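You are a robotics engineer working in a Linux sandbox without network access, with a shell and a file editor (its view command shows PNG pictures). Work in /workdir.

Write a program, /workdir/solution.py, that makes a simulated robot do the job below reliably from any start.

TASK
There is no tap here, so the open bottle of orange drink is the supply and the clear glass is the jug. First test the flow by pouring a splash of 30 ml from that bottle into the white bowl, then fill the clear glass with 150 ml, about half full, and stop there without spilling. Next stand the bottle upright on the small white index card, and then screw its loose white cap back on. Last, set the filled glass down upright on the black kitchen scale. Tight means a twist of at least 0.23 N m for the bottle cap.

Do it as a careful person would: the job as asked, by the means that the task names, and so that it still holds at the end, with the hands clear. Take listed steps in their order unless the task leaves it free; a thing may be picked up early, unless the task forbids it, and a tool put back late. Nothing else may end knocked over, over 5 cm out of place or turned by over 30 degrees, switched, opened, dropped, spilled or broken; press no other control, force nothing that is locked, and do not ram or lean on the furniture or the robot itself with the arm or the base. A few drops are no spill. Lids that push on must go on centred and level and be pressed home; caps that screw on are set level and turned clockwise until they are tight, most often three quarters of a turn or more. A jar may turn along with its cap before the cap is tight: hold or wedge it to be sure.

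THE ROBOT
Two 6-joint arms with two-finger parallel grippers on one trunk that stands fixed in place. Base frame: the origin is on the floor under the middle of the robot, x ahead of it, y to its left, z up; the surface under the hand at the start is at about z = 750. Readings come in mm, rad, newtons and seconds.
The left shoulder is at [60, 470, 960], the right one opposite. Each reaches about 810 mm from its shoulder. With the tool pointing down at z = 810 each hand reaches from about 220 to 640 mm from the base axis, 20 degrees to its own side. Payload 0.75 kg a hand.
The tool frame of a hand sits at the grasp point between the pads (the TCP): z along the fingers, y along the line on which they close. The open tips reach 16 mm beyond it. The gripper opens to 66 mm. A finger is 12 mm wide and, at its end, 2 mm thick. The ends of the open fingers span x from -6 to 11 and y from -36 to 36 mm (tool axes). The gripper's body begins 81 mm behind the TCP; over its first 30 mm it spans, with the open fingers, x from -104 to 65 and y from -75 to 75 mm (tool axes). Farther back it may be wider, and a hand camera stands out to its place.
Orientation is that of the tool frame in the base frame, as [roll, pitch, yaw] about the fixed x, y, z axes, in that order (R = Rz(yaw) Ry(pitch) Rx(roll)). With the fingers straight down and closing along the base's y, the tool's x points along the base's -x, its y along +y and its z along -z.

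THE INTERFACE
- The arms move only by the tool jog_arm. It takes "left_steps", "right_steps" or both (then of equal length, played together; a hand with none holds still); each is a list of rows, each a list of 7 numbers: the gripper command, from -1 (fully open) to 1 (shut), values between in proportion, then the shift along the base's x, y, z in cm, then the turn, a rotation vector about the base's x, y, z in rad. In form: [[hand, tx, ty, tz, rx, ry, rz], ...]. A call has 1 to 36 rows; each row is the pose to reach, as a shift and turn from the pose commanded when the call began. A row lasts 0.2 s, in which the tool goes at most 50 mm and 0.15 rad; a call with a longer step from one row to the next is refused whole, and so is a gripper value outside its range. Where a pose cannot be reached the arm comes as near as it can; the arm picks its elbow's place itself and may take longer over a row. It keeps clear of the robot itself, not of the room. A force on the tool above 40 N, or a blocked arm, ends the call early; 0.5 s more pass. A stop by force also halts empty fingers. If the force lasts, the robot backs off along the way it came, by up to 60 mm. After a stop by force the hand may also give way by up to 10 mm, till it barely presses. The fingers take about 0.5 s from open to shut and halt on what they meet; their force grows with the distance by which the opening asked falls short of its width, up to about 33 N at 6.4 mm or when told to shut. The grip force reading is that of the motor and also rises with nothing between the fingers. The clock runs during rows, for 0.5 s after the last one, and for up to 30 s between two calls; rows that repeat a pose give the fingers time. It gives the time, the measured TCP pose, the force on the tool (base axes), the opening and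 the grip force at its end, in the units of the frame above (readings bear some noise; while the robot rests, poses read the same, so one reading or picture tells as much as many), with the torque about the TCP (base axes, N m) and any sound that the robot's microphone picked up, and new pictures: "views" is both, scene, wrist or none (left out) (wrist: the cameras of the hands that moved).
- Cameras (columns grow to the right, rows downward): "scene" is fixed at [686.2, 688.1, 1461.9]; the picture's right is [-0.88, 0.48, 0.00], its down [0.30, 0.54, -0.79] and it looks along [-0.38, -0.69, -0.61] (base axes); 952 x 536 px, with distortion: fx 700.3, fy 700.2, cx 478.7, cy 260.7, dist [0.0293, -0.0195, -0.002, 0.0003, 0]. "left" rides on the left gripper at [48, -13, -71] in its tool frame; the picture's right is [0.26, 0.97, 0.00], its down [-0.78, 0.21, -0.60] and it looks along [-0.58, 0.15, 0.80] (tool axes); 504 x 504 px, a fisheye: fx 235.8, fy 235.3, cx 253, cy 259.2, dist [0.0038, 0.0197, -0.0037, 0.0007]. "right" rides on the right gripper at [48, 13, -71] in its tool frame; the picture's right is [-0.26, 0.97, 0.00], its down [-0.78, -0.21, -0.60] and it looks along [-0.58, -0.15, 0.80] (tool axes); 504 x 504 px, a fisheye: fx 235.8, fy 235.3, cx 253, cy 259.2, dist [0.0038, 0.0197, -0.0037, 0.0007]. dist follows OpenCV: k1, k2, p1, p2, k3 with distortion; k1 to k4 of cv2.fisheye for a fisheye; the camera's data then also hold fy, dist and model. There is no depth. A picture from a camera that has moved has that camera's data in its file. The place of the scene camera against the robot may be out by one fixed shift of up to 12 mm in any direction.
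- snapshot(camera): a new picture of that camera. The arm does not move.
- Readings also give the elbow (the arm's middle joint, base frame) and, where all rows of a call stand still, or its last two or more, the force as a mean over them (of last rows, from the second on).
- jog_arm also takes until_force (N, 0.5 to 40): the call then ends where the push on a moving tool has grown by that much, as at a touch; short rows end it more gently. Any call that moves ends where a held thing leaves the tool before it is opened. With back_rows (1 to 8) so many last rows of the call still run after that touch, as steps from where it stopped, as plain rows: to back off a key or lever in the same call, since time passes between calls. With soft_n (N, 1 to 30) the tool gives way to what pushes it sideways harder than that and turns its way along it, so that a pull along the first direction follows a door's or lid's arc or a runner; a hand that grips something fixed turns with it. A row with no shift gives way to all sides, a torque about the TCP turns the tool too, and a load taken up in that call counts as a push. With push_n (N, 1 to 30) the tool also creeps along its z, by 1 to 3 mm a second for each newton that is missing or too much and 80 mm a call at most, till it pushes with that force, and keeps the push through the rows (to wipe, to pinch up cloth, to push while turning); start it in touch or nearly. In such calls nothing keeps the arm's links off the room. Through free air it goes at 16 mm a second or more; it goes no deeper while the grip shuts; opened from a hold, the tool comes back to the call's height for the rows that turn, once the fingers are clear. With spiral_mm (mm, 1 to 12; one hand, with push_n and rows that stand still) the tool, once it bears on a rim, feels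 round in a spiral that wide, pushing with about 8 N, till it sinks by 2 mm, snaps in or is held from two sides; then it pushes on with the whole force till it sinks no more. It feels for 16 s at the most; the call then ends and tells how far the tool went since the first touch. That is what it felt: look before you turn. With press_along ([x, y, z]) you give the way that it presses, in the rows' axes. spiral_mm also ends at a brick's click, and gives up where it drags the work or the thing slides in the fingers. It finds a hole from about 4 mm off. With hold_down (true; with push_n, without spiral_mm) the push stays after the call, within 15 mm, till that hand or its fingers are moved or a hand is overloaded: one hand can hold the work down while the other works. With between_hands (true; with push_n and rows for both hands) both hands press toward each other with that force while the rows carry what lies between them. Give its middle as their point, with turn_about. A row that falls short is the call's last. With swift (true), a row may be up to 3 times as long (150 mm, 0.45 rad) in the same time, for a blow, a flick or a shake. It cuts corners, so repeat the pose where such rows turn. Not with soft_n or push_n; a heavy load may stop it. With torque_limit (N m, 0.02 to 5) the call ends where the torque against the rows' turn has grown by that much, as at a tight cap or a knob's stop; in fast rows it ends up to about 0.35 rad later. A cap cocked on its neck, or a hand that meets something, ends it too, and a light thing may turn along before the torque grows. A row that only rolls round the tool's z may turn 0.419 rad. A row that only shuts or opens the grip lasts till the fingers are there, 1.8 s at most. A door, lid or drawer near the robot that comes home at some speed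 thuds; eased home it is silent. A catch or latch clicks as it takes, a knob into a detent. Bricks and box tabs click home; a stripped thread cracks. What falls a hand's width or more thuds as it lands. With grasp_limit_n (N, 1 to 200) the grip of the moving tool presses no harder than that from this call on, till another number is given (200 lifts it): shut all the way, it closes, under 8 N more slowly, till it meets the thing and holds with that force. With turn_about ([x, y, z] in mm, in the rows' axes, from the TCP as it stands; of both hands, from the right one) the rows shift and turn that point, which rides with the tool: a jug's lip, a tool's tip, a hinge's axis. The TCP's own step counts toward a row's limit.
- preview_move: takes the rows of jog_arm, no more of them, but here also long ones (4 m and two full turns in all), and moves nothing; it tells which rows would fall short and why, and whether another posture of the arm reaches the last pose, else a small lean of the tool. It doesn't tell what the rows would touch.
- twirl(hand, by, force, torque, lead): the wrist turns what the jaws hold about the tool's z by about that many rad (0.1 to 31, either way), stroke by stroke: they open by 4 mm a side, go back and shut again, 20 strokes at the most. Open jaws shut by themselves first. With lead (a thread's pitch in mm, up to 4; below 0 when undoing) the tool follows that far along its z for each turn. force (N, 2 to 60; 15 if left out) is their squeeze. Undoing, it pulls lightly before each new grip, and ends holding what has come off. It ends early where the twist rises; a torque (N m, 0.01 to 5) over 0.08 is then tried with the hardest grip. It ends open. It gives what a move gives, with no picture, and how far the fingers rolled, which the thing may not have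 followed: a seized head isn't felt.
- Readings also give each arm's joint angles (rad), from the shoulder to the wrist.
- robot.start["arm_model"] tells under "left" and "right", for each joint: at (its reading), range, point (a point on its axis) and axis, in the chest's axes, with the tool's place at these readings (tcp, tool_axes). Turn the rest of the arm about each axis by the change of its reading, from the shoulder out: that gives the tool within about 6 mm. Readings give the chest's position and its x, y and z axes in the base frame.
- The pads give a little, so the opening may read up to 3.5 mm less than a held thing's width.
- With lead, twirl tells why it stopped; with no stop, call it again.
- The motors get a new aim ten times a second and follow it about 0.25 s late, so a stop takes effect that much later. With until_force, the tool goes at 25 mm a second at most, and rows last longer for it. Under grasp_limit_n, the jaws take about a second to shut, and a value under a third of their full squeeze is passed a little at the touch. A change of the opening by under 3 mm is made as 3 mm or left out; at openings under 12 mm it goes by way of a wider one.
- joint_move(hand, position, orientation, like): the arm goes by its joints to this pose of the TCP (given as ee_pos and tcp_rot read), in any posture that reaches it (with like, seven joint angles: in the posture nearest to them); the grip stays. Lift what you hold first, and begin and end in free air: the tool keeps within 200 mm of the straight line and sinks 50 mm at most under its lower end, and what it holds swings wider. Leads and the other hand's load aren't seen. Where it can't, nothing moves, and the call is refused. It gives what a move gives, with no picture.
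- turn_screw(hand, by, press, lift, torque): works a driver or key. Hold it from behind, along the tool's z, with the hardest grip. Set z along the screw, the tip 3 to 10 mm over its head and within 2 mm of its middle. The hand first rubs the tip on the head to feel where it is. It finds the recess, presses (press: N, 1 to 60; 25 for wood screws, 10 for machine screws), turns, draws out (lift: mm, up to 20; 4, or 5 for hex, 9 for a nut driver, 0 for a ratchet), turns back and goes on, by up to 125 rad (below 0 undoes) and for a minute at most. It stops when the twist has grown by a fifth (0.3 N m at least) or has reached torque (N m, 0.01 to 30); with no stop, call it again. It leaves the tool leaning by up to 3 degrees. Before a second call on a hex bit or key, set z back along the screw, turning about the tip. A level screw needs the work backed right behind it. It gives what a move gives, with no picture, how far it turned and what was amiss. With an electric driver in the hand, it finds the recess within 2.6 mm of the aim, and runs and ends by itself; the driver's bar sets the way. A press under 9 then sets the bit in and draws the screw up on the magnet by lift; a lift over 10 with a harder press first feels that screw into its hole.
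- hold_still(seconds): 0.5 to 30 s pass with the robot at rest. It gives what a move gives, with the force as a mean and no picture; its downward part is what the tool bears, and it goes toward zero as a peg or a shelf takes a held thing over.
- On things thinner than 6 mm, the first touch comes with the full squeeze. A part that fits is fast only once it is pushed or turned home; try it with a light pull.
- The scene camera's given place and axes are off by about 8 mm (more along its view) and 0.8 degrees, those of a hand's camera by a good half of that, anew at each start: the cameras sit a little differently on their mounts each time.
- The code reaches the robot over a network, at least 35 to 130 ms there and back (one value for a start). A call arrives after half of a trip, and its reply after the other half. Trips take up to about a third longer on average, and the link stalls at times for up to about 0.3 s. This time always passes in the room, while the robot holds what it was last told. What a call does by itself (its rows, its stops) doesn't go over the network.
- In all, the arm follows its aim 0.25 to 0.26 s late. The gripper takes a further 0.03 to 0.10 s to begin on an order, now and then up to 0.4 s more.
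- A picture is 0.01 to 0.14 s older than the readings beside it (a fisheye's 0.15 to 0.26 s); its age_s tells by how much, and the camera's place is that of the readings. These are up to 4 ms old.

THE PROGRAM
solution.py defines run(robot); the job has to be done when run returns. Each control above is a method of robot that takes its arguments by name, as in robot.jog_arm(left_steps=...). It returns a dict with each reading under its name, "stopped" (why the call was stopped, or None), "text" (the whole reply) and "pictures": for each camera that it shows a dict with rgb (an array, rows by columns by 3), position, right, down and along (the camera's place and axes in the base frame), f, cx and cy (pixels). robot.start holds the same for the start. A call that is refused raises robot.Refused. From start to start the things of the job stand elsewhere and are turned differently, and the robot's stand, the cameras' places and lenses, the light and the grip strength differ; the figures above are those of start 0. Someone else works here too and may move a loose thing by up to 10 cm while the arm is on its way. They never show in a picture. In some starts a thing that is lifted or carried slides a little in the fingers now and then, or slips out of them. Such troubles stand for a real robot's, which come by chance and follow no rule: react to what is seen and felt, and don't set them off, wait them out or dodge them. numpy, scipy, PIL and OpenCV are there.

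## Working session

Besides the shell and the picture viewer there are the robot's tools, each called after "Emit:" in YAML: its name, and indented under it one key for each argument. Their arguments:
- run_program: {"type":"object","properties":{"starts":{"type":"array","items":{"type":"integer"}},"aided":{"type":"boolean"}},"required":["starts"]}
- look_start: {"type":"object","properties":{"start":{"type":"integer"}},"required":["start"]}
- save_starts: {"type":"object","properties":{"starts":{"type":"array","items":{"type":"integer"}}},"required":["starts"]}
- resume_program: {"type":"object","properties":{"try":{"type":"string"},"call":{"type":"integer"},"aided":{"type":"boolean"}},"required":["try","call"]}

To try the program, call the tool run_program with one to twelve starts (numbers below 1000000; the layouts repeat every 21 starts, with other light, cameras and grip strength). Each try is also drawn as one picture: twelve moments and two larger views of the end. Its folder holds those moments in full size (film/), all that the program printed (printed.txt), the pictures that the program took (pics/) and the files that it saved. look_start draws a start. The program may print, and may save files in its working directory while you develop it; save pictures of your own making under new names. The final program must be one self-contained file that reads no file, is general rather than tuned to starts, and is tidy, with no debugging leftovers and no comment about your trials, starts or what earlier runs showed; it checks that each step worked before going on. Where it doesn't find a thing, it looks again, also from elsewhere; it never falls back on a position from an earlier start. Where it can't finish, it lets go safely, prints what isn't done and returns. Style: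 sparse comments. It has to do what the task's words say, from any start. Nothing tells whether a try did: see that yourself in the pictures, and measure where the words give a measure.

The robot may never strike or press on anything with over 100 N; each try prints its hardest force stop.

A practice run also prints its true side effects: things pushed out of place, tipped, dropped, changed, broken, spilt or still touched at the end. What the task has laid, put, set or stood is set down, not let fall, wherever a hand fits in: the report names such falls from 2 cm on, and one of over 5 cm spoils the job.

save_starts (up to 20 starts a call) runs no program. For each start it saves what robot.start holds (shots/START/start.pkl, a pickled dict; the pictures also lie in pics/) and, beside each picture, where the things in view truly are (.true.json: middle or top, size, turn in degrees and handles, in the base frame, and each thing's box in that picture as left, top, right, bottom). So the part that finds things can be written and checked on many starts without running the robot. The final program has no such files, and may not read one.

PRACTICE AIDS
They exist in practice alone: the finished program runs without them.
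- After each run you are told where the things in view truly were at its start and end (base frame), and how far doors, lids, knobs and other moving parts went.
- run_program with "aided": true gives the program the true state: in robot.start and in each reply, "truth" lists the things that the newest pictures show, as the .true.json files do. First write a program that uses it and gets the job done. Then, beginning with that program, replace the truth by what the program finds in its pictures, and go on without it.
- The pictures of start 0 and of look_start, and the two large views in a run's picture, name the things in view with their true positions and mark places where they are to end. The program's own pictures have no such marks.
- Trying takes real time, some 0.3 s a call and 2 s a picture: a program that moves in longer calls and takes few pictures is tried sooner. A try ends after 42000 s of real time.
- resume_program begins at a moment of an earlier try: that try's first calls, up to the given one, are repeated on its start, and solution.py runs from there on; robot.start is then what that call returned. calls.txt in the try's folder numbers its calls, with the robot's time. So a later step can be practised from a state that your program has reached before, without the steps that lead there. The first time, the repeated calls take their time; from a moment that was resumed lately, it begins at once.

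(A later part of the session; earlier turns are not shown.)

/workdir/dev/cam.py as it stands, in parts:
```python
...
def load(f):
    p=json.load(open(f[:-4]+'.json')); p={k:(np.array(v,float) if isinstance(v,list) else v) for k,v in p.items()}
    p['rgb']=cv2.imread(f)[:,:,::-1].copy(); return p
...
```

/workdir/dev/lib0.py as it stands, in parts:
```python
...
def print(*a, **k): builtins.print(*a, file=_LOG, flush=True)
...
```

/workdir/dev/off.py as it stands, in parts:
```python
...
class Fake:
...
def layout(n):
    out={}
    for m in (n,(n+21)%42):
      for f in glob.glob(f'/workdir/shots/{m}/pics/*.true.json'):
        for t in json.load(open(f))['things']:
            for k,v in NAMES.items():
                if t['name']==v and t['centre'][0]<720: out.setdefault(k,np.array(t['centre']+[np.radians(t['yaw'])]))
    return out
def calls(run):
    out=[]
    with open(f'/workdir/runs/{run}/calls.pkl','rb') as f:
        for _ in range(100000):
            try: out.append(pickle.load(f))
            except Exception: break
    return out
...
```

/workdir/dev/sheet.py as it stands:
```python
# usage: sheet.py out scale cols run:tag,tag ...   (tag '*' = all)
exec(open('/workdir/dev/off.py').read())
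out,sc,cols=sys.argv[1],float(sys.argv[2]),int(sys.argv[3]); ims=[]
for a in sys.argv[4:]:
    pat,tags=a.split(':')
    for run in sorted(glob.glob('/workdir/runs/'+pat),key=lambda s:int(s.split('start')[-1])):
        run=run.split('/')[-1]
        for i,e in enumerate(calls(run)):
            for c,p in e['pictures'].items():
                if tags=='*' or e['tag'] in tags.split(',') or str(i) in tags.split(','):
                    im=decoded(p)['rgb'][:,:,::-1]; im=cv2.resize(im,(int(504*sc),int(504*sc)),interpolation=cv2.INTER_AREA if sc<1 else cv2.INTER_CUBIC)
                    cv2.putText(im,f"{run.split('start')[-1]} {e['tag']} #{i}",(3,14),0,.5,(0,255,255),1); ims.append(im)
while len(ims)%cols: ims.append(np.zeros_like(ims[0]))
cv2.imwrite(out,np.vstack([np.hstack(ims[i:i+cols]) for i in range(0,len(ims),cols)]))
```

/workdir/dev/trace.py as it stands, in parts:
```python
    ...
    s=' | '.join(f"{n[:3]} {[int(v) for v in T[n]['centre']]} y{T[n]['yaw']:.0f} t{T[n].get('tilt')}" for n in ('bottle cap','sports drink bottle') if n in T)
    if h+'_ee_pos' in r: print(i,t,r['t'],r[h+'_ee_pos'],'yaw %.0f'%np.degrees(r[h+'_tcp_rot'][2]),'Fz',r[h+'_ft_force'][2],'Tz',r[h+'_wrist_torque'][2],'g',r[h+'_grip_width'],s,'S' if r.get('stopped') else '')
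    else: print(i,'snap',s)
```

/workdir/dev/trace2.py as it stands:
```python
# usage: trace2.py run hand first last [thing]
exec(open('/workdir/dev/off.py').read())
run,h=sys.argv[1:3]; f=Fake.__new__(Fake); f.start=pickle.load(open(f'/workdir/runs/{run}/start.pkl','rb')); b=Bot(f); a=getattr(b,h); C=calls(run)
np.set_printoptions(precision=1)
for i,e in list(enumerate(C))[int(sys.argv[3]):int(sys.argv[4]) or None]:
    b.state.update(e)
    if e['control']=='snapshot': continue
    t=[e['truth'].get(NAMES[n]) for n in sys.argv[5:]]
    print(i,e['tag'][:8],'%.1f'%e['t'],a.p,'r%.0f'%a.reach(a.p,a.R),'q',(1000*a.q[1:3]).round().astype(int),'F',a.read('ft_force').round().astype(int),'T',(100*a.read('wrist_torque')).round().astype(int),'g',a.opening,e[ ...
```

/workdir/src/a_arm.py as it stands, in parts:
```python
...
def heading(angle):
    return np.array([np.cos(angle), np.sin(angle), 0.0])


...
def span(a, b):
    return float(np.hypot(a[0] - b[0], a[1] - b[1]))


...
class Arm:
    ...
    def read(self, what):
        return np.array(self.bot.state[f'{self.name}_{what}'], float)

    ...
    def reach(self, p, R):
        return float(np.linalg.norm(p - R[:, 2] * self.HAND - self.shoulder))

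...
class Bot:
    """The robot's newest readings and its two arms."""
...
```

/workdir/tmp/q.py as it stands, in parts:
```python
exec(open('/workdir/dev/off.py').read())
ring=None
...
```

```bash
cd /workdir; for s in 22 24 25; do echo "=== $s"; cut -c1-210 runs/019_start$s/log.txt | tail -n 60; done
```

```text
=== 22
  held seat_cap neck 0.68 at [ 5.1 -3.8 39.5] axis [ -4.6   0.8 -57.1]
  held seat_cap cap 0.86 at [3.6 0.3 3.4] axis [ -4.4   0.5 -57.1]
  held seat_cap neck 0.77 at [ 8.7 -1.4 42.4] axis [ -4.4   0.6 -57.1]
  held seat_cap cap 0.88 at [3.5 0.2 3.8] axis [ -4.    0.5 -57.2]
  held seat_cap neck 0.73 at [ 6.2  0.3 41.8] axis [ -4.    0.5 -57.2]
lower[954, 3] True 209.4 r [ 466.5 -191.7  966.3] F [13, 9, 5] Tz -0.02 g 39.8 bottle[467,-194,854]y77t0 cap[467,-194,955]y-110t0
  held seat_cap bottle 0.58 at [14.3 -0.4  6.7] axis [57.1 -0.9 -4.9]
  cap_height 21.5 true [ 0.   0.  23.5] cap[467,-194,955]y-110t0
  held seat_cap bottle 0.59 at [14.4 -0.5  6.6] axis [57.1 -1.1 -4.9]
  cap_height 21.5 true [ 0.   0.  23.5] cap[467,-194,955]y-110t0
SEATED stroke 1.4
set_opening[58]  211.6 r [ 466.1 -192.   965.7] F [4, 3, 0] Tz -0.01 g 57.8 bottle[466,-194,854]y77t0 cap[466,-194,955]y-110t0
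  held tighten_cap cap 0.88 at [ 7.9 -2.5 20.5] axis [ -3.8   0.8 -57.2]
set_opening[0]  220.3 r [ 466.6 -189.8  964.8] F [0, 0, 7] Tz 0.06 g 39.4 bottle[466,-194,854]y77t0 cap[466,-194,955]y-110t0
stroke 1.40 Tv 0.12 227.7 r [ 467.7 -191.2  963.9] F [-7, -8, 1] Tz -0.09 g 39.4 bottle[466,-195,854]y77t1 cap[466,-194,954]y170t1 card[480,-200,751]y-90t0
set_opening[58]  229.2 r [ 467.7 -191.1  962.9] F [-7, -5, 0] Tz -0.07 g 58.2 bottle[466,-195,854]y77t1 cap[466,-194,954]y170t1
  held tighten_cap cap 0.96 at [ 7.2 -0.  24.6] axis [ -4.6   1.  -57.1]
set_opening[0]  240.2 r [ 465.4 -188.8  968.3] F [-10, -6, 0] Tz -0.03 g 39.7 bottle[466,-195,854]y77t1 cap[465,-195,954]y171t1
stroke 1.39 Tv 0.08 246.5 r [ 468.9 -190.5  966.6] F [-15, -12, 0] Tz -0.04 g 39.7 bottle[466,-195,854]y77t1 cap[466,-194,953]y91t1 card[480,-199,751]y-90t0
set_opening[58]  248.5 r [ 468.8 -190.5  966.3] F [11, 6, 4] Tz 0.01 g 57.6 bottle[466,-195,854]y77t1 cap[466,-194,953]y90t1
  held tighten_cap cap 0.96 at [ 6.2 -0.1 22.2] axis [ -4.4   1.  -57.1]
set_opening[0]  257.2 r [ 466.7 -191.8  963.6] F [8, 5, 10] Tz -0.01 g 39.5 bottle[466,-195,854]y77t1 cap[466,-194,953]y90t1
stroke 1.40 Tv 0.08 263.8 r [ 467.6 -190.9  962.9] F [6, 4, 10] Tz -0.06 g 39.4 bottle[467,-195,855]y77t1 cap[468,-193,952]y10t1 card[480,-199,751]y-90t0
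set_opening[58]  265.3 r [ 467.2 -191.2  961.3] F [2, 0, 6] Tz -0.06 g 58.4 bottle[467,-195,855]y77t1 cap[467,-194,952]y10t1
  held tighten_cap cap 0.95 at [ 5.4 -1.1 23. ] axis [ -4.4   0.5 -57.1]
set_opening[0]  274.1 r [ 467.3 -189.3  966.2] F [1, 0, 9] Tz -0.04 g 39.8 bottle[468,-194,854]y77t1 cap[468,-193,952]y10t1
STOP 278.9 tighten_cap stopped in row 14 (right hand): the torque grew by the amount asked; the commanded pose is now the measured on
stroke 0.58 Tv 0.0 278.9 r [ 468.  -189.8  965.4] F [0, 0, 2] Tz 0.0 g 39.7 bottle[467,-194,854]y75t0 cap[467,-194,952]y-21t0 card[480,-200,751]y-90t0
set_opening[58]  280.4 r [ 468.  -189.8  966.4] F [3, 2, 1] Tz -0.03 g 57.6 bottle[467,-195,854]y75t0 cap[467,-194,952]y-20t0
  held tighten_cap cap 0.98 at [ 7.7 -1.3 21.5] axis [ -4.9   1.9 -57.1]
set_opening[0]  289.1 r [ 465.8 -191.5  963. ] F [4, 2, 8] Tz 0.0 g 40.2 bottle[466,-195,854]y76t0 cap[466,-195,952]y-20t0
STOP 290.6 tighten_cap stopped in row 4 (right hand): the torque grew by the amount asked; the commanded pose is now the measured one
stroke 0.05 Tv -0.07 290.6 r [ 465.9 -191.2  962.9] F [-4, -3, 0] Tz 0.05 g 40.0 bottle[466,-195,854]y73t0 cap[466,-195,952]y-22t0 card[480,-200,751]y-90t0
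TURNED 4.82
  held  bottle 0.58 at [11.6  0.   4.7] axis [57.1 -0.9 -5.1]
  cap_height 30.5 true [ 0.   0.  20.5] cap[466,-195,952]y-22t0
set_opening[66]  292.4 r [ 469.6 -194.1  963.8] F [-5, -6, -2] Tz -0.08 g 65.4 bottle[463,-197,855]y74t2 cap[459,-199,953]y-22t2
set_opening[66]  299.6 l [ 466.9 -185.6  935.4] F [-2, 2, 0] Tz 0.01 g 65.8 bottle[465,-195,854]y76t0 cap[465,-195,952]y-19t0
stretch[]  306.7 l [ 442.2 -139.4  935.3] F [7, -11, -9] Tz 0.09 g 65.8 bottle[465,-195,854]y76t0 cap[465,-195,952]y-19t0
  find survey scale 0.69 [315.5  51.1 767.1] up [-0.8  0.6] d 212.4
  find survey scale 0.98 [325.4  32.2 759.8] up [-0.8 -3.8] d 160.38
  find take_glass scale 1.0 [326.6  55.  760.9] up [0.  0.6] d 22.8
set_opening[30]  337.0 l [ 329.6   76.4 1026.7] F [-9, 17, -7] Tz -0.0 g 29.8 glass[512,10,796]y-7t0
  find take_glass glass 0.9 [509.2  17.9 842. ] up [-1.   1.1] d 18.51
  find take_glass glass 0.87 [513.4  17.  843. ] up [0.1 2. ] d 4.28
set_opening[0]  352.9 l [521.5  49.9 840.4] F [3, -2, 15] Tz -0.05 g 7.2 glass[506,11,798]y-14t4
  held take_glass glass 0.77 at [ 3.3 33.4 -3.7] axis [ 45.   -0.6 -35.4]
pick_up[35]  356.9 l [520.5  51.9 872. ] F [0, 1, -12] Tz 0.12 g 4.5 glass[515,10,827]y-5t8
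  held take_glass glass 0.78 at [ 4.  35.1  4.6] axis [ 41.7  -0.9 -39.3]
hoist[900]  359.6 l [519.2  53.5 899.5] F [1, 0, -12] Tz 0.12 g 4.5 glass[513,12,854]y-5t8
  held onto_scale glass 0.68 at [ 4.1 32.2 -1.9] axis [ 40.1  -0.2 -41. ]
  find onto_scale scale 0.52 [464.7   2.2 771.9] up [0.9 0.1] d 147.93
  held onto_scale glass 0.82 at [ 2.3 35.3  9.2] axis [ 40.2  -0.2 -40.8]
  find onto_scale scale 0.36 [455.3 146.4 767.3] up [0.  0.5] d 144.52
lower[833] True 381.7 l [483.2  30.8 844. ] F [0, -1, -1] Tz 0.02 g 3.8 glass[470,-9,798]y-10t3
set_opening[14]  383.5 l [483.   30.7 844. ] F [-3, 3, -1] Tz 0.09 g 13.9 glass[472,-11,796]y-11t0
set_opening[30]  385.4 l [483.7  30.2 844.9] F [2, -5, 0] Tz -0.08 g 29.9 glass[472,-11,796]y-11t0
  find weigh_glass glass 0.72 [475.5  -4.3 843.9] up [1.1 2.1] d 6.62
WEIGHED glass[472,-11,796]y-11t0 scale[332,57,759]y-6t0
real minutes 12.22
=== 24
lower[912] True 129.8 r [ 511.1 -142.4  951.1] F [2, 4, -1] Tz 0.02 g 35.6 bottle[517,-142,855]y-18t1
set_opening[46]  131.4 r [ 511.1 -142.4  952.4] F [-1, 0, 0] Tz 0.05 g 45.5 bottle[519,-141,854]y-18t0
set_opening[66]  132.9 r [ 511.1 -142.4  952.4] F [0, 0, -1] Tz -0.01 g 65.7 bottle[519,-141,854]y-18t0
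  find stand_bottle bottle 0.82 [ 523.6 -139.9  946.2] up [-2.  -4.4] d 1.3
  fit_card 0.82 [ 525.1 -132.1  762.3] [-1.8 -2.5] bottle[519,-141,854]y-18t0 card[527,-141,751]y92t0
STOOD bottle[519,-141,854]y-18t0 card[527,-141,751]y92t0 spot [0. 0. 0.] miss [ -8.   0. 103.] L 764.12 to_left [ 2.  13.6  0. ]
  find take_cap cap 0.82 [427.3 -45.  760.5] up [0.8 0.6] d 39.75
  find take_cap cap 1.0 [429.8 -45.  760.4] up [ 2.3 -0.4] d 2.52
set_opening[0]  153.1 r [427.1 -45.2 766.2] F [-7, -9, 5] Tz 0.12 g 39.9 bottle[519,-141,854]y-18t0 cap[430,-40,758]y-90t0
  held take_cap cap 0.91 at [1.3 0.1 5.3] axis [-30.2  -0.9 -48.7]
  find hold_bottle bottle 0.82 [ 530.7 -129.2  938.4] up [1.3 1.1] d 5.96
  find hold_bottle bottle 0.86 [ 531.7 -129.7  942.8] up [1.7 0.9] d 1.11
stretch[]  183.2 l [ 524.6 -122.4  921.6] F [-2, 2, 6] Tz -0.17 g 66.0 bottle[519,-141,854]y-18t0 cap[452,-431,1094]y-133t28
  find hold_bottle bottle 0.75 [ 528.3 -132.5  941.7] up [3.2 2.9] d 4.37
set_opening[0]  185.3 l [ 522.6 -124.2  923.2] F [-2, 1, 6] Tz -0.04 g 55.1 bottle[520,-141,854]y-18t0 cap[452,-431,1094]y-133t28
  held hold_bottle bottle 0.76 at [18.7  0.1 10.2] axis [57.1 -1.4 -4.2]
  find seat_cap bottle 0.72 [ 519.9 -143.6  934.1] up [-2.6  1. ] d 5.17
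  held seat_cap cap 0.91 at [1.2 0.2 5.3] axis [-30.1  -0.8 -48.7]
  held seat_cap neck 0.86 at [17.9 -0.9 33.9] axis [-30.2  -0.6 -48.7]
  held seat_cap cap 0.91 at [1.1 0.2 5.5] axis [-30.   -0.8 -48.8]
  held seat_cap neck 0.91 at [22.1 -0.3 38.9] axis [-30.3  -0.6 -48.6]
  held seat_cap cap 0.9 at [1.  0.2 5.6] axis [-30.   -0.9 -48.8]
  held seat_cap neck 0.92 at [22.9  0.8 39.1] axis [-30.2  -0.7 -48.7]
  held seat_cap cap 0.91 at [1.2 0.2 5.3] axis [-30.1  -0.9 -48.8]
  held seat_cap neck 0.89 at [20.5 -0.2 38.1] axis [-30.3  -0.7 -48.7]
lower[953, 3] True 208.7 r [ 520.5 -144.   964.9] F [-4, -5, -4] Tz -0.0 g 39.9 bottle[521,-141,854]y-18t1 cap[522,-141,955]y-140t1
  held seat_cap bottle 0.57 at [20.3 -0.8  6.7] axis [56.9 -1.7 -6.5]
  cap_height 44.75 true [ 1.   0.  23.5] cap[522,-141,955]y-140t1
  spiral t: 226.8 | left_ee_pos: [523.8, -124.1, 931.0] | left_tcp_rot: [2.47, -1.515, -0.14] | left_ft_force: [-1.7, 1.7, 8.0] | left_mean force: [-2.08, 1.26, 7.21] | left_wrist_torque: [0.23, 0.18, -0.18] | 
  held seat_cap bottle 0.6 at [14.5 -0.4  8.2] axis [57.1 -1.6 -5. ]
  cap_height 43.5 true [ 1.   0.  23.5] cap[522,-141,955]y-143t0
STOP 235.1 seat_cap stopped in row 2 (right hand): the force on the tool passed its limit at 40 N (the readings are from after the
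STOP 236.8 seat_cap stopped in row 5 (right hand): the arm was blocked; the commanded pose is now the measured one
FAILED cap TED stroke', stroke); shot(j.bot, 'scene', 's')
  File "solution.py", line 1188, in g
    try: return f(self, *a, **k)
                ~^^^^^^^^^^^^^^^
  File "solution.py", line 1073, in seat_cap
    self.over_neck(hold.upright(R))
    ~~~~~~~~~~~~~~^^^^^^^^^^^^^^^^^
  File "solution.py", line 1057, in over_neck
    arm.line(ring + UP * 39 - R @ hold.point, R, step=8, within=1.5)
    ~~~~~~~~^^^^^^^^^^^^^^^^^^^^^^^^^^^^^^^^^^^^^^^^^^^^^^^^^^^^^^^^
  File "solution.py", line 246, in line
    raise Trouble(f'the {self.name} arm was stopped: {stopped}')
<run_path>.Trouble: the right arm was stopped: stopped in row 5 (right hand): the arm was blocked; the commanded pose is now the measured one

set_opening[66]  238.3 r [ 524.5 -144.1  975.8] F [6, 4, 3] Tz -0.08 g 65.7 bottle[530,-139,861]y-17t2 cap[527,-138,962]y-144t2
Traceback (most recent call last):
  File "solution.py", line 1180, in watched
    try: fn(robot)
         ~~^^^^^^^
  File "solution.py", line 1250, in go
    Rr.release(); Rr.line(Rr.p + UP * 40); Rr.park(); L.release(); L.draw_in(520); L.park()
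                  ~~~~~~~^^^^^^^^^^^^^^^^
  File "solution.py", line 251, in line
    raise Trouble(f'the {self.name} arm did not arrive')
<run_path>.Trouble: the right arm did not arrive

real minutes 8.2
=== 25
  fit_card 0.54 [ 533.6 -227.1  753.9] [-0.4  0.1] bottle[534,-195,877]y-5t1 card[545,-216,751]y93t0
lower[904] True 132.1 r [ 525.7 -201.6  942. ] F [0, -1, -1] Tz -0.02 g 35.2 bottle[534,-195,855]y-5t1
set_opening[45]  134.2 r [ 525.7 -201.9  941.8] F [-3, -3, 0] Tz 0.0 g 45.2 bottle[534,-194,854]y-5t0
set_opening[66]  136.2 r [ 525.7 -201.9  941.8] F [-1, -1, 1] Tz -0.03 g 66.0 bottle[534,-194,854]y-5t0
  find stand_bottle bottle 0.82 [ 534.6 -199.4  934.6] up [0.3 1.2] d 2.08
  fit_card 0.81 [ 533.9 -228.6  752. ] [-0.2  0. ] bottle[534,-194,854]y-5t0 card[545,-216,751]y93t0
STOOD bottle[534,-194,854]y-5t0 card[545,-216,751]y93t0 spot [-1.7 26.9  0. ] miss [ -9.3  -4.9 103. ] L 815.97 to_left [ -9.7 -14.5   0. ]
  find take_cap cap 1.0 [ 426.2 -139.   770.3] up [-0.3 -0.4] d 75.51
  find take_cap cap 0.73 [ 425.1 -140.4  766.7] up [-1.5 -0.1] d 1.78
  find take_cap cap 0.88 [ 427.2 -142.3  766.5] up [-1.6 -0.5] d 2.82
set_opening[0]  164.8 r [ 430.2 -141.3  774. ] F [-6, -4, 4] Tz -0.12 g 39.7 bottle[534,-194,854]y-5t0 cap[431,-139,758]y-90t0
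  held take_cap cap 0.91 at [4.8 0.1 6.4] axis [-20.   -0.5 -53.7]
  find hold_bottle bottle 0.87 [ 514.  -217.4  936. ] up [-5.1 -1.9] d 11.43
  find hold_bottle bottle 0.87 [ 513.8 -218.   941.9] up [-5.  -2.3] d 0.67
stretch[]  206.4 l [ 490.4 -187.   924.5] F [-3, 3, -4] Tz -0.13 g 66.0 bottle[534,-194,854]y-5t0 cap[449,-432,1089]y-126t19
  find hold_bottle bottle 0.83 [ 518.4 -212.3  943.4] up [-5.1 -2.8] d 7.37
stretch[]  210.5 l [ 492.8 -182.5  930.6] F [2, -2, -8] Tz -0.03 g 66.0 bottle[534,-194,854]y-5t0 cap[449,-432,1089]y-126t19
  find hold_bottle bottle 0.84 [ 517.7 -212.3  942.4] up [-5.2 -2.8] d 0.65
set_opening[0]  212.9 l [ 493.6 -182.5  934.2] F [-2, 2, -5] Tz -0.08 g 0.0 bottle[537,-198,854]y-5t0 cap[449,-432,1089]y-126t19
FAILED cap 
  File "solution.py", line 1234, in attempt
    try: fn(); return True
         ~~^^
  File "solution.py", line 1249, in <lambda>
    attempt('cap', lambda: j.carry(Rr, j.take_cap, cap))
                           ~~~~~~~^^^^^^^^^^^^^^^^^^^^^
  File "solution.py", line 856, in carry
    return use()
  File "solution.py", line 1246, in cap
    Rr.park(); steady = j.hold_bottle(); shot(j.bot, 'scene', 's')
                        ~~~~~~~~~~~~~^^
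  File "solution.py", line 1188, in g
    try: return f(self, *a, **k)
                ~^^^^^^^^^^^^^^^
  File "solution.py", line 1026, in hold_bottle
    raise Trouble('the bottle could not be held')
<run_path>.Trouble: the bottle could not be held

set_opening[66]  214.5 r [ 453.1 -430.6 1103.2] F [2, 0, 2] Tz -0.01 g 65.6 bottle[537,-198,854]y-5t0 cap[359,-437,757]y-128t0
set_opening[66]  219.0 l [ 493.1 -183.4  938.6] F [3, -4, -5] Tz -0.11 g 65.8 bottle[537,-198,854]y-5t0 cap[359,-437,757]y-128t0
stretch[]  232.0 l [ 459.1 -126.4  940.3] F [4, -8, 4] Tz -0.05 g 65.8 bottle[537,-198,854]y-5t0 cap[359,-437,757]y-128t0
  find survey scale 0.64 [359.5  33.3 761.3] up [-0.6 -3.1] d 208.91
  find survey scale 0.72 [379.5  -8.2 763.7] up [ 3.1 -3.9] d 93.85
  find take_glass scale 0.77 [372.8  23.9 760.2] up [-2.5 -0.8] d 32.85
set_opening[30]  262.6 l [ 360.8   50.  1020. ] F [-3, 6, 0] Tz 0.02 g 29.8 glass[552,79,796]y-87t0
  find take_glass glass 0.96 [545.4  75.4 844.7] up [-3.2 -0.7] d 17.6
  find take_glass glass 0.88 [548.   72.5 844.4] up [-2.8 -0.3] d 3.88
set_opening[0]  274.9 l [549.4 110.6 829.3] F [-2, 3, 6] Tz -0.05 g 8.6 glass[545,85,801]y-92t10
  held take_glass glass 0.84 at [ 10.5  31.3 -18.6] axis [ 33.2  -2.5 -46.7]
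pick_up[35]  278.4 l [549.3 111.3 862. ] F [-2, 2, -13] Tz 0.12 g 7.2 glass[549,87,829]y-88t9
  held take_glass glass 0.83 at [  7.6  33.8 -12.6] axis [ 30.6  -0.4 -48.4]
hoist[889]  281.3 l [547.2 113.5 890.8] F [1, -1, -12] Tz 0.14 g 7.2 glass[546,89,857]y-88t9
  held onto_scale glass 0.71 at [  7.6  34.  -13.3] axis [ 28.7   1.3 -49.6]
  find onto_scale scale 0.68 [365.7  16.2 765.4] up [-0.7 -0.9] d 10.57
lower[818] True 294.8 l [395.9  48.  849.2] F [3, -2, 0] Tz -0.03 g 7.0 glass[387,23,819]y-105t10
set_opening[17]  296.2 l [396.   48.  849.3] F [2, -3, -2] Tz -0.11 g 17.1 glass[390,24,818]y-101t7
set_opening[30]  297.8 l [396.   48.  849.3] F [4, -4, -1] Tz -0.1 g 30.1 glass[391,24,815]y-96t2
  find weigh_glass glass 0.6 [391.2  22.6 864.1] up [3.  0.9] d 19.72
WEIGHED glass[391,24,814]y-96t0 scale[365,20,759]y-90t0
real minutes 8.13
```

```bash
cd /workdir; cat > dev/t23.py <<'E'
exec(open('/workdir/dev/off.py').read())
S=np.array([60,470,0.])
for n in range(21):
    l=layout(n); c=l['card']; a=heading(c[3]); b=heading(c[3]+np.pi/2)
    m=min(span(c[:3]+a*u+b*v,S) for u in (-27,27) for v in (0,))
    m2=min(span(c[:3]+a*u+b*v,S) for u in (-30,30) for v in (-8,8))
    print(n,'card',c[:2].astype(int),'yaw %.0f'%np.degrees(c[3]),'L %.0f min %.0f %.0f'%(span(c,S),m,m2),'R %.0f'%span(c,[60,-470]),'| bottle',l['bottle'][:2].astype(int),'glass',l['glass'][:2].astype(int),'bowl',l['bowl'][:2].astype(int),'scale',l['scale'][:2].astype(int),'cap',l['cap'][:2].astype(int) if 'cap' in l else None)
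E
python3 dev/t23.py; for s in 7 33; do echo "=== $s"; cut -c1-190 runs/019_start$s/log.txt | tail -n 42; done
```

```text
0 card [ 471 -206] yaw 90 L 791 min 768 761 R 488 | bottle [488  10] glass [500 110] bowl [384 306] scale [314  36] cap [380 -90]
1 card [ 480 -200] yaw -90 L 791 min 768 761 R 499 | bottle [504 -92] glass [512  10] bowl [391 302] scale [332  57] cap [ 380 -140]
2 card [ 496 -176] yaw -75 L 779 min 754 748 R 526 | bottle [493 -27] glass [488 177] bowl [347 347] scale [340  73] cap [380 -90]
3 card [ 527 -141] yaw 92 L 769 min 747 740 R 571 | bottle [539  12] glass [536 209] bowl [369 358] scale [365 120] cap [430 -40]
4 card [ 545 -216] yaw 94 L 840 min 817 810 R 547 | bottle [561 -68] glass [552  79] bowl [474 212] scale [365  20] cap [ 430 -140]
5 card [ 501 -176] yaw -88 L 782 min 759 753 R 530 | bottle [505 -25] glass [481  66] bowl [436 287] scale [289  66] cap [380 -90]
6 card [ 476 -203] yaw -16 L 791 min 771 764 R 494 | bottle [482 -35] glass [487  79] bowl [385 287] scale [315  70] cap [380 -90]
7 card [ 532 -135] yaw 3 L 767 min 752 744 R 579 | bottle [543  34] glass [543 183] bowl [447 344] scale [345 102] cap [430 -40]
8 card [ 480 -200] yaw -90 L 791 min 768 761 R 499 | bottle [499 -95] glass [497  17] bowl [391 320] scale [333  32] cap [ 380 -140]
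9 card [ 547 -183] yaw 100 L 815 min 791 784 R 565 | bottle [560 -40] glass [532  61] bowl [528 340] scale [350  84] cap [430 -90]
10 card [ 530 -150] yaw -90 L 778 min 757 749 R 569 | bottle [545 -39] glass [523 130] bowl [463 281] scale [340  67] cap [430 -90]
11 card [ 553 -183] yaw -96 L 818 min 799 791 R 570 | bottle [554  -6] glass [540  90] bowl [488 333] scale [386  69] cap [430 -90]
12 card [ 476 -255] yaw -44 L 836 min 810 805 R 468 | bottle [481 -28] glass [490  94] bowl [338 252] scale [337  27] cap [ 380 -140]
13 card [ 477 -167] yaw -92 L 761 min 739 732 R 515 | bottle [494   0] glass [490 126] bowl [412 361] scale [315  70] cap [380 -90]
14 card [ 476 -197] yaw -62 L 786 min 759 756 R 498 | bottle [484 -39] glass [504 136] bowl [347 278] scale [315  70] cap [380 -90]
15 card [ 480 -100] yaw -90 L 708 min 686 679 R 560 | bottle [510  10] glass [506 189] bowl [416 350] scale [315 120] cap [380 -40]
16 card [ 480 -150] yaw -90 L 749 min 727 720 R 528 | bottle [510 -40] glass [499  81] bowl [343 316] scale [315  70] cap [380 -90]
17 card [ 525 -142] yaw -145 L 769 min 768 760 R 569 | bottle [537  33] glass [548 156] bowl [410 394] scale [356 126] cap [430 -40]
18 card [ 480 -150] yaw -90 L 749 min 727 720 R 528 | bottle [508   5] glass [503 121] bowl [388 385] scale [335  65] cap [380 -90]
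19 card [ 480 -149] yaw 93 L 748 min 725 718 R 529 | bottle [491   7] glass [499 132] bowl [420 397] scale [331 129] cap [380 -40]
20 card [ 473 -246] yaw 152 L 827 min 804 797 R 470 | bottle [496 -29] glass [515  80] bowl [384 258] scale [315  20] cap [ 380 -140]
=== 7
  find survey cap 0.99 [4.242e+02 5.000e-01 7.726e+02] up [-0.5  3.2] d 229.54
  find survey card 1.0 [ 532.3 -149.6  754.5] up [-2.3  1.8] d 115.58
  find stand_bottle card 0.97 [ 525.2 -114.9  767.3] up [-3.7 -0.4] d 35.44
  find take_bottle bottle 0.79 [530.1  53.6 949.3] up [-5.3  1.1] d 28.27
  find take_bottle bottle 0.72 [529.7  54.3 950.6] up [-4.8  1.3] d 0.77
  find take_bottle bottle 0.72 [530.2  50.4 950.7] up [-5.8  0.3] d 3.89
set_opening[0]  105.2 r [523.5  47.  956.4] F [-10, -16, 4] Tz -0.2 g 34.7 bottle[539,27,852]y26t1
  held take_bottle bottle 0.74 at [-4.6 -0.3  6.3] axis [57.2 -0.8 -3.2]
STOP 107.9 take_bottle stopped in row 7 (right hand): the held thing left the tool; the commanded pose is now the measured one
set_opening[66]  109.8 r [529.9  55.4 992.4] F [-4, -6, 0] Tz -0.01 g 65.7 bottle[537,33,852]y26t0
  find stand_bottle card 0.95 [ 525.  -114.7  770.3] up [-4.  -0.2] d 0.25
  find take_bottle bottle 0.8 [527.8  57.4 948.9] up [-5.7  1. ] d 7.39
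  find take_bottle bottle 0.73 [526.6  60.  950.2] up [-4.7  1.4] d 2.83
  find take_bottle bottle 0.69 [527.8  55.9 949.9] up [-5.5  0.2] d 4.27
set_opening[0]  136.6 r [521.3  52.7 953. ] F [2, 3, -3] Tz -0.15 g 35.6 bottle[537,33,852]y26t0
  held take_bottle bottle 0.75 at [-2.5 -0.3  7.2] axis [57.2 -1.4 -3.6]
STOP 139.8 take_bottle stopped in row 7 (right hand): the held thing left the tool; the commanded pose is now the measured one
set_opening[66]  141.7 r [527.   64.2 989.4] F [-2, -4, 2] Tz 0.13 g 66.0 bottle[536,41,852]y27t0
  find stand_bottle card 0.96 [ 525.6 -114.1  769.6] up [-3.9  0. ] d 0.81
  find take_bottle bottle 0.8 [526.4  65.1 949.1] up [-5.8  0.9] d 9.29
  find take_bottle bottle 0.72 [525.7  67.7 950.4] up [-4.7  1.3] d 2.74
  find take_bottle bottle 0.7 [526.6  63.8 950.4] up [-5.6  0. ] d 4.04
set_opening[0]  169.4 r [519.5  62.2 954.9] F [2, 5, -1] Tz 0.06 g 34.7 bottle[536,45,853]y27t1
  held take_bottle bottle 0.75 at [-3.5 -0.4  7.8] axis [57.2 -1.5 -3.7]
pick_up[42]  172.7 r [ 529.3   82.4 1003. ] F [-1, -1, -10] Tz -0.03 g 34.7 bottle[544,68,901]y28t2
  held take_bottle bottle 0.69 at [-3.7 -0.5  8. ] axis [57.  -2.6 -4.7]
^^^^^^
  File "solution.py", line 1212, in g
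    r = f(self, *a, **k); show(self, f'{name}{[round(float(x)) for x in a if isinstance(x, (int, float))]} {r if name == "lower" else ""}', *WATCH); return r
  File "solution.py", line 355, in hoist
    self.draw_in(505, height)
    ~~~~~~~~~~~~^^^^^^^^^^^^^
  File "solution.py", line 316, in draw_in
    self.stretch(p - at(wrist, 0) * (1 - np.sqrt(reach ** 2 - wrist[2] ** 2) / np.hypot(*wrist[:2])), R)
    ~~~~~~~~~~~~^^^^^^^^^^^^^^^^^^^^^^^^^^^^^^^^^^^^^^^^^^^^^^^^^^^^^^^^^^^^^^^^^^^^^^^^^^^^^^^^^^^^^^^^
  File "solution.py", line 1212, in g
    r = f(self, *a, **k); show(self, f'{name}{[round(float(x)) for x in a if isinstance(x, (int, float))]} {r if name == "lower" else ""}', *WATCH); return r
  File "solution.py", line 306, in stretch
    raise Trouble(f'the {self.name} arm does not rise')
<run_path>.Trouble: the right arm does not rise

real minutes 4.51
=== 33
pick_up[42]  205.6 r [489.9 -76.3 977.5] F [3, 6, -14] Tz 0.06 g 34.5 bottle[484,-53,891]y-89t1
  held take_bottle bottle 0.76 at [-3.6 -0.4  8.3] axis [57.2 -1.8 -3.6]
  held onto_card bottle 0.76 at [-4.4 -0.6  9.3] axis [57.1  0.5 -5.2]
  fit_card none bottle[447,-245,874]y-104t1 card[476,-255,751]y-44t0
  held put_back bottle 0.71 at [-4.6 -0.8  9.8] axis [57.   0.4 -5.5]
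lower[904] True 223.6 r [487.1 -72.7 939.5] F [-3, -5, 2] Tz 0.08 g 34.5 bottle[479,-52,853]y-88t3
set_opening[44]  225.2 r [488.  -73.8 939.8] F [-1, -3, 2] Tz 0.03 g 44.7 bottle[478,-55,852]y-88t1
set_opening[66]  226.8 r [488.  -73.8 939.8] F [-2, -3, 2] Tz 0.04 g 65.8 bottle[478,-57,852]y-88t0
  find stand_bottle card 1.0 [ 472.7 -292.5  750.1] up [1.  0.6] d 1.05
  find take_bottle bottle 0.85 [492.5 -82.  929.3] up [0.8 1.3] d 8.92
  find take_bottle bottle 0.75 [494.7 -83.7 934.8] up [1.3 1.9] d 2.86
  find take_bottle bottle 0.76 [493.3 -80.5 934.3] up [0.4 1.1] d 3.55
set_opening[0]  250.0 r [487.1 -82.7 935.4] F [-6, -10, 6] Tz -0.01 g 37.2 bottle[478,-57,852]y-88t0
  held take_bottle bottle 0.75 at [-0.8 -0.4  7.1] axis [57.2 -2.  -3.4]
pick_up[42]  254.2 r [487.  -81.5 974. ] F [9, 13, -15] Tz -0.01 g 34.5 bottle[480,-57,888]y-88t1
  held take_bottle bottle 0.72 at [-4.3 -0.3  7.3] axis [57.1 -1.6 -4. ]
  held onto_card bottle 0.75 at [-4.6 -0.4  8.2] axis [57.   0.6 -5.9]
  fit_card 0.69 [ 472.2 -289.   752. ] [-0.1  0.1] bottle[449,-246,879]y-102t2 card[476,-255,751]y-44t0
  held onto_card bottle 0.73 at [-4.6 -0.6  8.3] axis [57.   0.7 -6. ]
  fit_card none bottle[442,-241,877]y-102t1 card[476,-255,751]y-44t0
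  held put_back bottle 0.72 at [-4.6 -0.6  8.3] axis [57.   0.7 -5.9]
lower[904] True 272.2 r [486.1 -83.1 939.5] F [0, -2, 1] Tz 0.03 g 34.5 bottle[478,-62,853]y-88t2
set_opening[44]  273.9 r [486.2 -83.4 939.9] F [0, -1, 0] Tz 0.1 g 44.7 bottle[477,-65,852]y-88t1
set_opening[66]  275.5 r [486.  -82.2 940.2] F [0, 1, -1] Tz -0.02 g 65.8 bottle[477,-66,852]y-88t0
Traceback (most recent call last):
  File "solution.py", line 1180, in watched
    try: fn(robot)
         ~~^^^^^^^
  File "solution.py", line 1243, in go
    j.stand_bottle(); log('STOOD', told('bottle', 'card'), 'spot', j.spot_on_card() - j.place['card'], 'miss', true('bottle') - true('card') - j.spot_on_card() + j.place['card'], 'L', span(t
    ~~~~~~~~~~~~~~^^
  File "solution.py", line 1188, in g
    try: return f(self, *a, **k)
                ~^^^^^^^^^^^^^^^
  File "solution.py", line 936, in stand_bottle
    self.carry(arm, take, self.onto_card)
    ~~~~~~~~~~^^^^^^^^^^^^^^^^^^^^^^^^^^^
  File "solution.py", line 862, in carry
    raise Trouble('the thing would not stay in the fingers')
<run_path>.Trouble: the thing would not stay in the fingers

real minutes 8.07
```

```bash
cd /workdir; python3 - <<'E'
exec(open('/workdir/dev/off.py').read())
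C=calls('019_start7')
print([ (i,e['tag'],round(e['t'])) for i,e in enumerate(C) if e['stopped']], len(C))
E
head -30 runs/019_start7/log.txt | cut -c1-170; python3 dev/trace2.py 019_start7 right -14 0 bottle
```

```text
[(66, 'take_bottle', 108), (90, 'take_bottle', 140)] 120
  find survey bottle 0.86 [545.3  28.2 930.6] up [-1.   0.3] d 232.42
  find survey bowl 0.8 [443.4 341.  820.7] up [-0.5 -0.5] d 111.76
  find survey glass 0.91 [534.  192.7 844.9] up [-0.9  1.3] d 110.48
bottle[543,34,852]y25t0 cap[430,-40,757]y-90t0 card[532,-135,751]y3t0 bowl[447,344,784]y-22t0 glass[543,183,796]y89t0 scale[345,102,759]y84t0
  find take_bottle bottle 0.85 [544.8  33.  936. ] up [-0.6  0.1] d 4.83
  find take_bottle bottle 0.84 [544.9  33.  939.6] up [ 0.  -0.1] d 0.12
  find take_bottle bottle 0.76 [544.9  32.2 937.7] up [-1.5  0.2] d 0.82
set_opening[0]  31.5 l [536.1  34.  940.2] F [-8, 10, 6] Tz -0.03 g 37.5 bottle[543,33,852]y25t0
  held take_bottle bottle 0.74 at [-1.2  0.6  9.4] axis [57.2 -0.6 -3.5]
pick_up[42]  34.3 l [536.1  35.2 979.2] F [0, 0, -15] Tz 0.06 g 35.0 bottle[542,35,889]y27t0
  held take_bottle bottle 0.73 at [-4.4  0.4  9.4] axis [57.1 -0.5 -4.1]
hoist[1060]  37.8 l [ 536.6   35.8 1058.8] F [0, 0, -14] Tz 0.07 g 35.0 bottle[543,35,968]y27t1
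  held hoist_bottle bottle 0.75 at [-4.2  0.5  9.1] axis [57.1 -0.4 -4.2]
lifted 37.8 l [ 536.6   35.8 1058.8] F [0, 0, -14] Tz 0.07 g 35.0 bottle[543,35,968]y27t1 glass[543,183,796]y89t0
  held put_back bottle 0.78 at [-4.4  0.6  9.3] axis [57.1 -0.5 -4.2]
lower[908] True 48.1 l [532.5  30.8 942.8] F [3, -2, -2] Tz -0.06 g 34.7 bottle[539,29,853]y27t1
set_opening[45]  49.7 l [532.7  30.2 943.7] F [0, 2, -2] Tz 0.04 g 45.0 bottle[538,28,852]y27t0
set_opening[66]  51.4 l [532.7  30.2 943.7] F [1, -2, -3] Tz -0.05 g 65.7 bottle[538,28,852]y27t0
  find  bottle 0.84 [539.6  27.  937.4] up [-0.5 -0. ] d 7.41
back 54.0 l [465.5  48.1 991. ] F [2, -2, 4] Tz 0.01 g 65.7 bottle[538,28,852]y27t0 glass[543,183,796]y89t0
  find survey card 0.58 [467.2 -42.5 749.9] up [-0.2 -1.7] d 275.06
  find survey cap 0.99 [4.242e+02 5.000e-01 7.726e+02] up [-0.5  3.2] d 229.54
  find survey card 1.0 [ 532.3 -149.6  754.5] up [-2.3  1.8] d 115.58
  find stand_bottle card 0.97 [ 525.2 -114.9  767.3] up [-3.7 -0.4] d 35.44
  find take_bottle bottle 0.79 [530.1  53.6 949.3] up [-5.3  1.1] d 28.27
  find take_bottle bottle 0.72 [529.7  54.3 950.6] up [-4.8  1.3] d 0.77
  find take_bottle bottle 0.72 [530.2  50.4 950.7] up [-5.8  0.3] d 3.89
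set_opening[0]  105.2 r [523.5  47.  956.4] F [-10, -16, 4] Tz -0.2 g 34.7 bottle[539,27,852]y26t1
  held take_bottle bottle 0.74 at [-4.6 -0.3  6.3] axis [57.2 -0.8 -3.2]
STOP 107.9 take_bottle stopped in row 7 (right hand): the held thing left the tool; the commanded pose is now the measured one
106 take_bot 161.8 [518.4  61.4 949.2] r538 q [ 929 1152] F [-13 -20   4] T [  7 -31 -22] g 66.0 0.0  [536, 41, 852] y27 t0
107 take_bot 162.8 [518.6  65.4 953.4] r541 q [ 932 1131] F [-12 -21   5] T [  7 -29 -21] g 66.0 0.1  [536, 41, 852] y27 t0
109 take_bot 164.7 [518.6  60.7 944.1] r537 q [ 932 1161] F [11 19 -7] T [ 1 27 17] g 66.0 0.0  [536, 41, 852] y27 t0
110 take_bot 165.7 [520.9  62.9 953.2] r540 q [ 932 1141] F [-2 -5 -6] T [1 9 5] g 66.0 0.1  [536, 41, 852] y27 t0
111 take_bot 166.7 [520.1  59.6 948.9] r537 q [ 927 1159] F [14 22 -9] T [ 6 12  4] g 66.0 0.0  [536, 41, 852] y27 t0
112 take_bot 167.8 [519.3  61.9 953.4] r538 q [ 923 1152] F [-2 -4 -7] T [ -1 -32 -23] g 66.0 0.0  [536, 41, 852] y27 t0
113 take_bot 169.4 [519.5  62.2 954.9] r539 q [ 920 1150] F [ 2  5 -1] T [ 12 -13 -37] g 34.7 32.5  [536, 45, 853] y27 t1
115 take_bot 172.7 [ 529.3   82.4 1003. ] r562 q [923 963] F [ -1  -1 -10] T [  2 -12 -36] g 34.7 32.1  [544, 68, 901] y28 t2
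117 hoist_bo 176.4 [ 452.6   -5.  1007.6] r563 q [920 951] F [ 12  28 -11] T [-5 -2 47] g 34.7 32.8  [462, -24, 901] y-8 t2
118 hoist_bo 178.1 [ 452.7   -4.7 1037.5] r567 q [883 918] F [  7  19 -11] T [ -3 -20 -36] g 34.7 33.0  [462, -23, 931] y-8 t3
119 hoist_bo 180.1 [ 439.6  -37.  1192.5] r574 q [637 848] F [  0   3 -12] T [ -2 -14 -38] g 34.7 33.0  [449, -51, 1086] y-6 t3
```

```bash
cd /workdir; python3 - <<'E'
exec(open('/workdir/dev/off.py').read())
for r in ('019_start22','019_start24','019_start33'):
  C=calls(r)
  print(r,[ (i,e['tag'],list(e['pictures'])[0][0]) for i,e in enumerate(C) if e['pictures'] and e['tag'] in ('seat_cap','','onto_card','onto_scale','s')], len(C))
E
```

```text
019_start22 [(40, '', 'l'), (70, 'onto_card', 'r'), (111, 's', 's'), (113, 'seat_cap', 'r'), (116, 'seat_cap', 'r'), (121, 'seat_cap', 'r'), (123, 'seat_cap', 'r'), (134, 'seat_cap', 'l'), (135, 'seat_cap', 'l'), (136, 's', 's'), (176, '', 'l'), (215, 'onto_scale', 'l'), (218, 'onto_scale', 'l')] 239
019_start24 [(39, '', 'l'), (75, 'onto_card', 'r'), (79, 'onto_card', 'r'), (117, 's', 's'), (119, 'seat_cap', 'r'), (123, 'seat_cap', 'r'), (125, 'seat_cap', 'r'), (129, 'seat_cap', 'r'), (131, 'seat_cap', 'r'), (142, 'seat_cap', 'l'), (144, 'seat_cap', 'l')] 157
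019_start33 [(40, '', 'l'), (68, 'onto_card', 'r'), (102, 'onto_card', 'r'), (105, 'onto_card', 'r'), (140, 'onto_card', 'r'), (174, 'onto_card', 'r'), (177, 'onto_card', 'r')] 190
```

```bash
cd /workdir; python3 dev/trace2.py 019_start7 right 54 68 bottle; python3 dev/sheet.py tmp/a.png 1.0 3 '019_start22:135,176' '019_start24:142' '019_start33:68,105' '019_start22:215'
```

```text
55 take_bot 95.7 [523.8  52.4 949. ] r537 q [ 920 1164] F [-13 -20   6] T [  7 -31 -21] g 66.0 0.0  [538, 28, 852] y27 t0
56 take_bot 96.7 [524.8  49.4 949.3] r537 q [ 920 1164] F [ 9 13 -5] T [-13  19  40] g 66.0 0.0  [538, 28, 852] y27 t0
57 take_bot 97.8 [523.   50.7 950.3] r536 q [ 918 1166] F [ 8 12 -6] T [  7  -8 -24] g 66.0 0.0  [538, 28, 852] y27 t0
58 take_bot 98.9 [521.4  52.3 950.3] r536 q [ 918 1169] F [12 19 -7] T [-7 37 24] g 66.0 0.1  [538, 28, 852] y27 t0
60 take_bot 100.5 [521.8  50.1 949.6] r535 q [ 916 1178] F [12 21 -6] T [-9 34 28] g 66.0 0.1  [538, 28, 852] y27 t0
61 take_bot 101.5 [523.1  47.9 948.3] r534 q [ 916 1183] F [13 22 -9] T [-5 36 26] g 66.0 0.0  [538, 28, 852] y27 t0
62 take_bot 102.6 [521.9  47.1 950.7] r532 q [ 906 1196] F [14 21 -9] T [-9 28 30] g 66.0 0.1  [538, 28, 852] y27 t0
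63 take_bot 103.6 [523.   47.4 955.5] r534 q [ 906 1185] F [-11 -19   5] T [-12  29  34] g 66.0 0.1  [538, 28, 852] y27 t0
64 take_bot 105.2 [523.5  47.  956.4] r534 q [ 906 1182] F [-10 -16   4] T [-20  -4   9] g 34.7 32.9  [539, 27, 852] y26 t1
66 take_bot 107.9 [529.7  55.2 991.6] r546 q [ 887 1096] F [-3 -5 -2] T [  4 -26 -24] g 0.0 25.7 stopped in row 7 (right hand): the held thing left the tool; [537, 33, 852] y26 t0
67 stand_bo 109.8 [529.9  55.4 992.4] r546 q [ 887 1094] F [-4 -6  0] T [  6 -21 -13] g 65.7 0.1  [537, 33, 852] y26 t0
```

View /workdir/tmp/a.png

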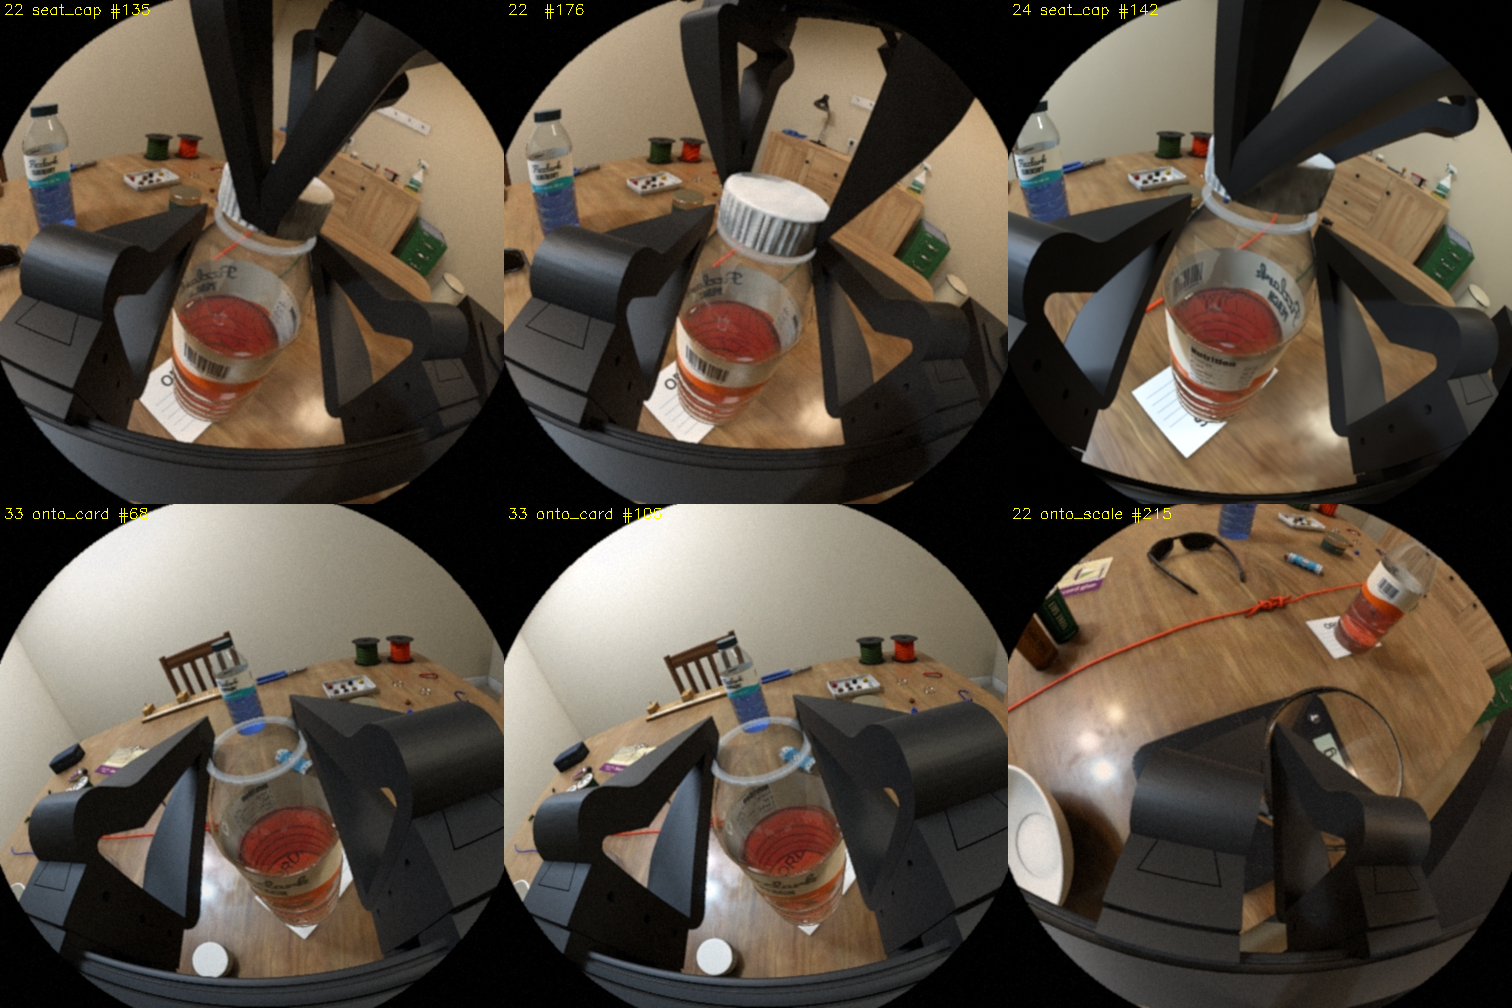

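```bash
cd /workdir; cat > dev/t24.py <<'E'
exec(open('/workdir/dev/off.py').read())
run,h=sys.argv[1:3]; f=Fake.__new__(Fake); f.start=pickle.load(open(f'/workdir/runs/{run}/start.pkl','rb')); b=Bot(f); a=getattr(b,h); C=calls(run); last=None
for i,e in list(enumerate(C))[int(sys.argv[3]):int(sys.argv[4]) or None]:
    b.state.update(e)
    if e['control']=='snapshot': continue
    if last is not None: print(i,e['tag'][:8],'r%.0f'%a.reach(a.p,a.R),'dq',(1000*(a.q-last)).round().astype(int),'q-aim',(1000*(a.q-e['aim'][h])).round().astype(int),a.read('ft_force').round().astype(int))
    last=a.q
E
python3 dev/t24.py 019_start7 right 92 0
```

```text
93 stand_bo r553 dq [  0 -16  12 -11   2  17] q-aim [ 0 30 -7 -3  0 -2] [16 25 -4]
94 stand_bo r550 dq [  0  -5  21 -15   7  23] q-aim [  0  40 -13  -5  -1   2] [15 24 -4]
95 stand_bo r551 dq [   0  -98   -4  110  -40 -143] q-aim [   0  -55  -34  111  -44 -151] [-2 -2 -8]
96 stand_bo r370 dq [ -12 -649  967  -72  216  298] q-aim [ -12 -605  946  -59  208  282] [10 14 -2]
97 stand_bo r369 dq [  -2  230    2 -127   87  234] q-aim [   0  238  -17 -120   80  212] [-2 -4  4]
99 take_bot r370 dq [   0 -204   -2  127  -78 -232] q-aim [   0 -227   -5  126  -79 -244] [ -1   0 -10]
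100 take_bot r466 dq [ 147  305 -441   77  -98 -145] q-aim [ 147  317 -449   85  -94 -169] [ -7 -17  -1]
101 take_bot r467 dq [  8 103  -5 -79  42 124] q-aim [  2  83  -5 -77  38 113] [ -3 -12   2]
103 take_bot r502 dq [ -76  306 -194 -213   47  159] q-aim [ -76  287 -194 -208   46  145] [ -8 -17   6]
104 take_bot r504 dq [  0   3 -12  -3   0   0] q-aim [  2 -20   4  -1  -5  -2] [ -9 -18   4]
106 take_bot r538 dq [ -55  121 -222   35  -91  -94] q-aim [ -53   99 -204   30  -97  -86] [-13 -20   4]
107 take_bot r541 dq [  2   3 -21  10 -10 -21] q-aim [  3 -21  12  -2  -1  -1] [-12 -21   5]
109 take_bot r537 dq [ -5   0  30 -22   5  36] q-aim [ -7 -22  55 -31  13  47] [11 19 -7]
110 take_bot r540 dq [ -2   0 -20  -7   0   7] q-aim [ -1  22 -22  -7  -3   6] [-2 -5 -6]
111 take_bot r537 dq [  0  -5  18   7   4 -10] q-aim [-1 25 28  0  1 -4] [14 22 -9]
112 take_bot r538 dq [ 2 -4 -7  3 -6  2] q-aim [ -2  29 -13  -6  -5  11] [-2 -4 -7]
113 take_bot r539 dq [ 0 -3 -2  7 -5  5] q-aim [-3 29  6  1  0  2] [ 2  5 -1]
115 take_bot r562 dq [   3    3 -187  171  -84 -232] q-aim [   0   32 -181  172  -84 -230] [ -1  -1 -10]
117 hoist_bo r563 dq [ 158   -3  -12  339  746 -184] q-aim [ 158   46  -14  356  744 -197] [ 12  28 -11]
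118 hoist_bo r567 dq [  0 -37 -33   7  -2 -83] q-aim [ -1   4 -32   2  -5 -93] [  7  19 -11]
119 hoist_bo r574 dq [   1 -246  -70   24  -11 -330] q-aim [   0 -189  -90   19   -6 -353] [  0   3 -12]
```

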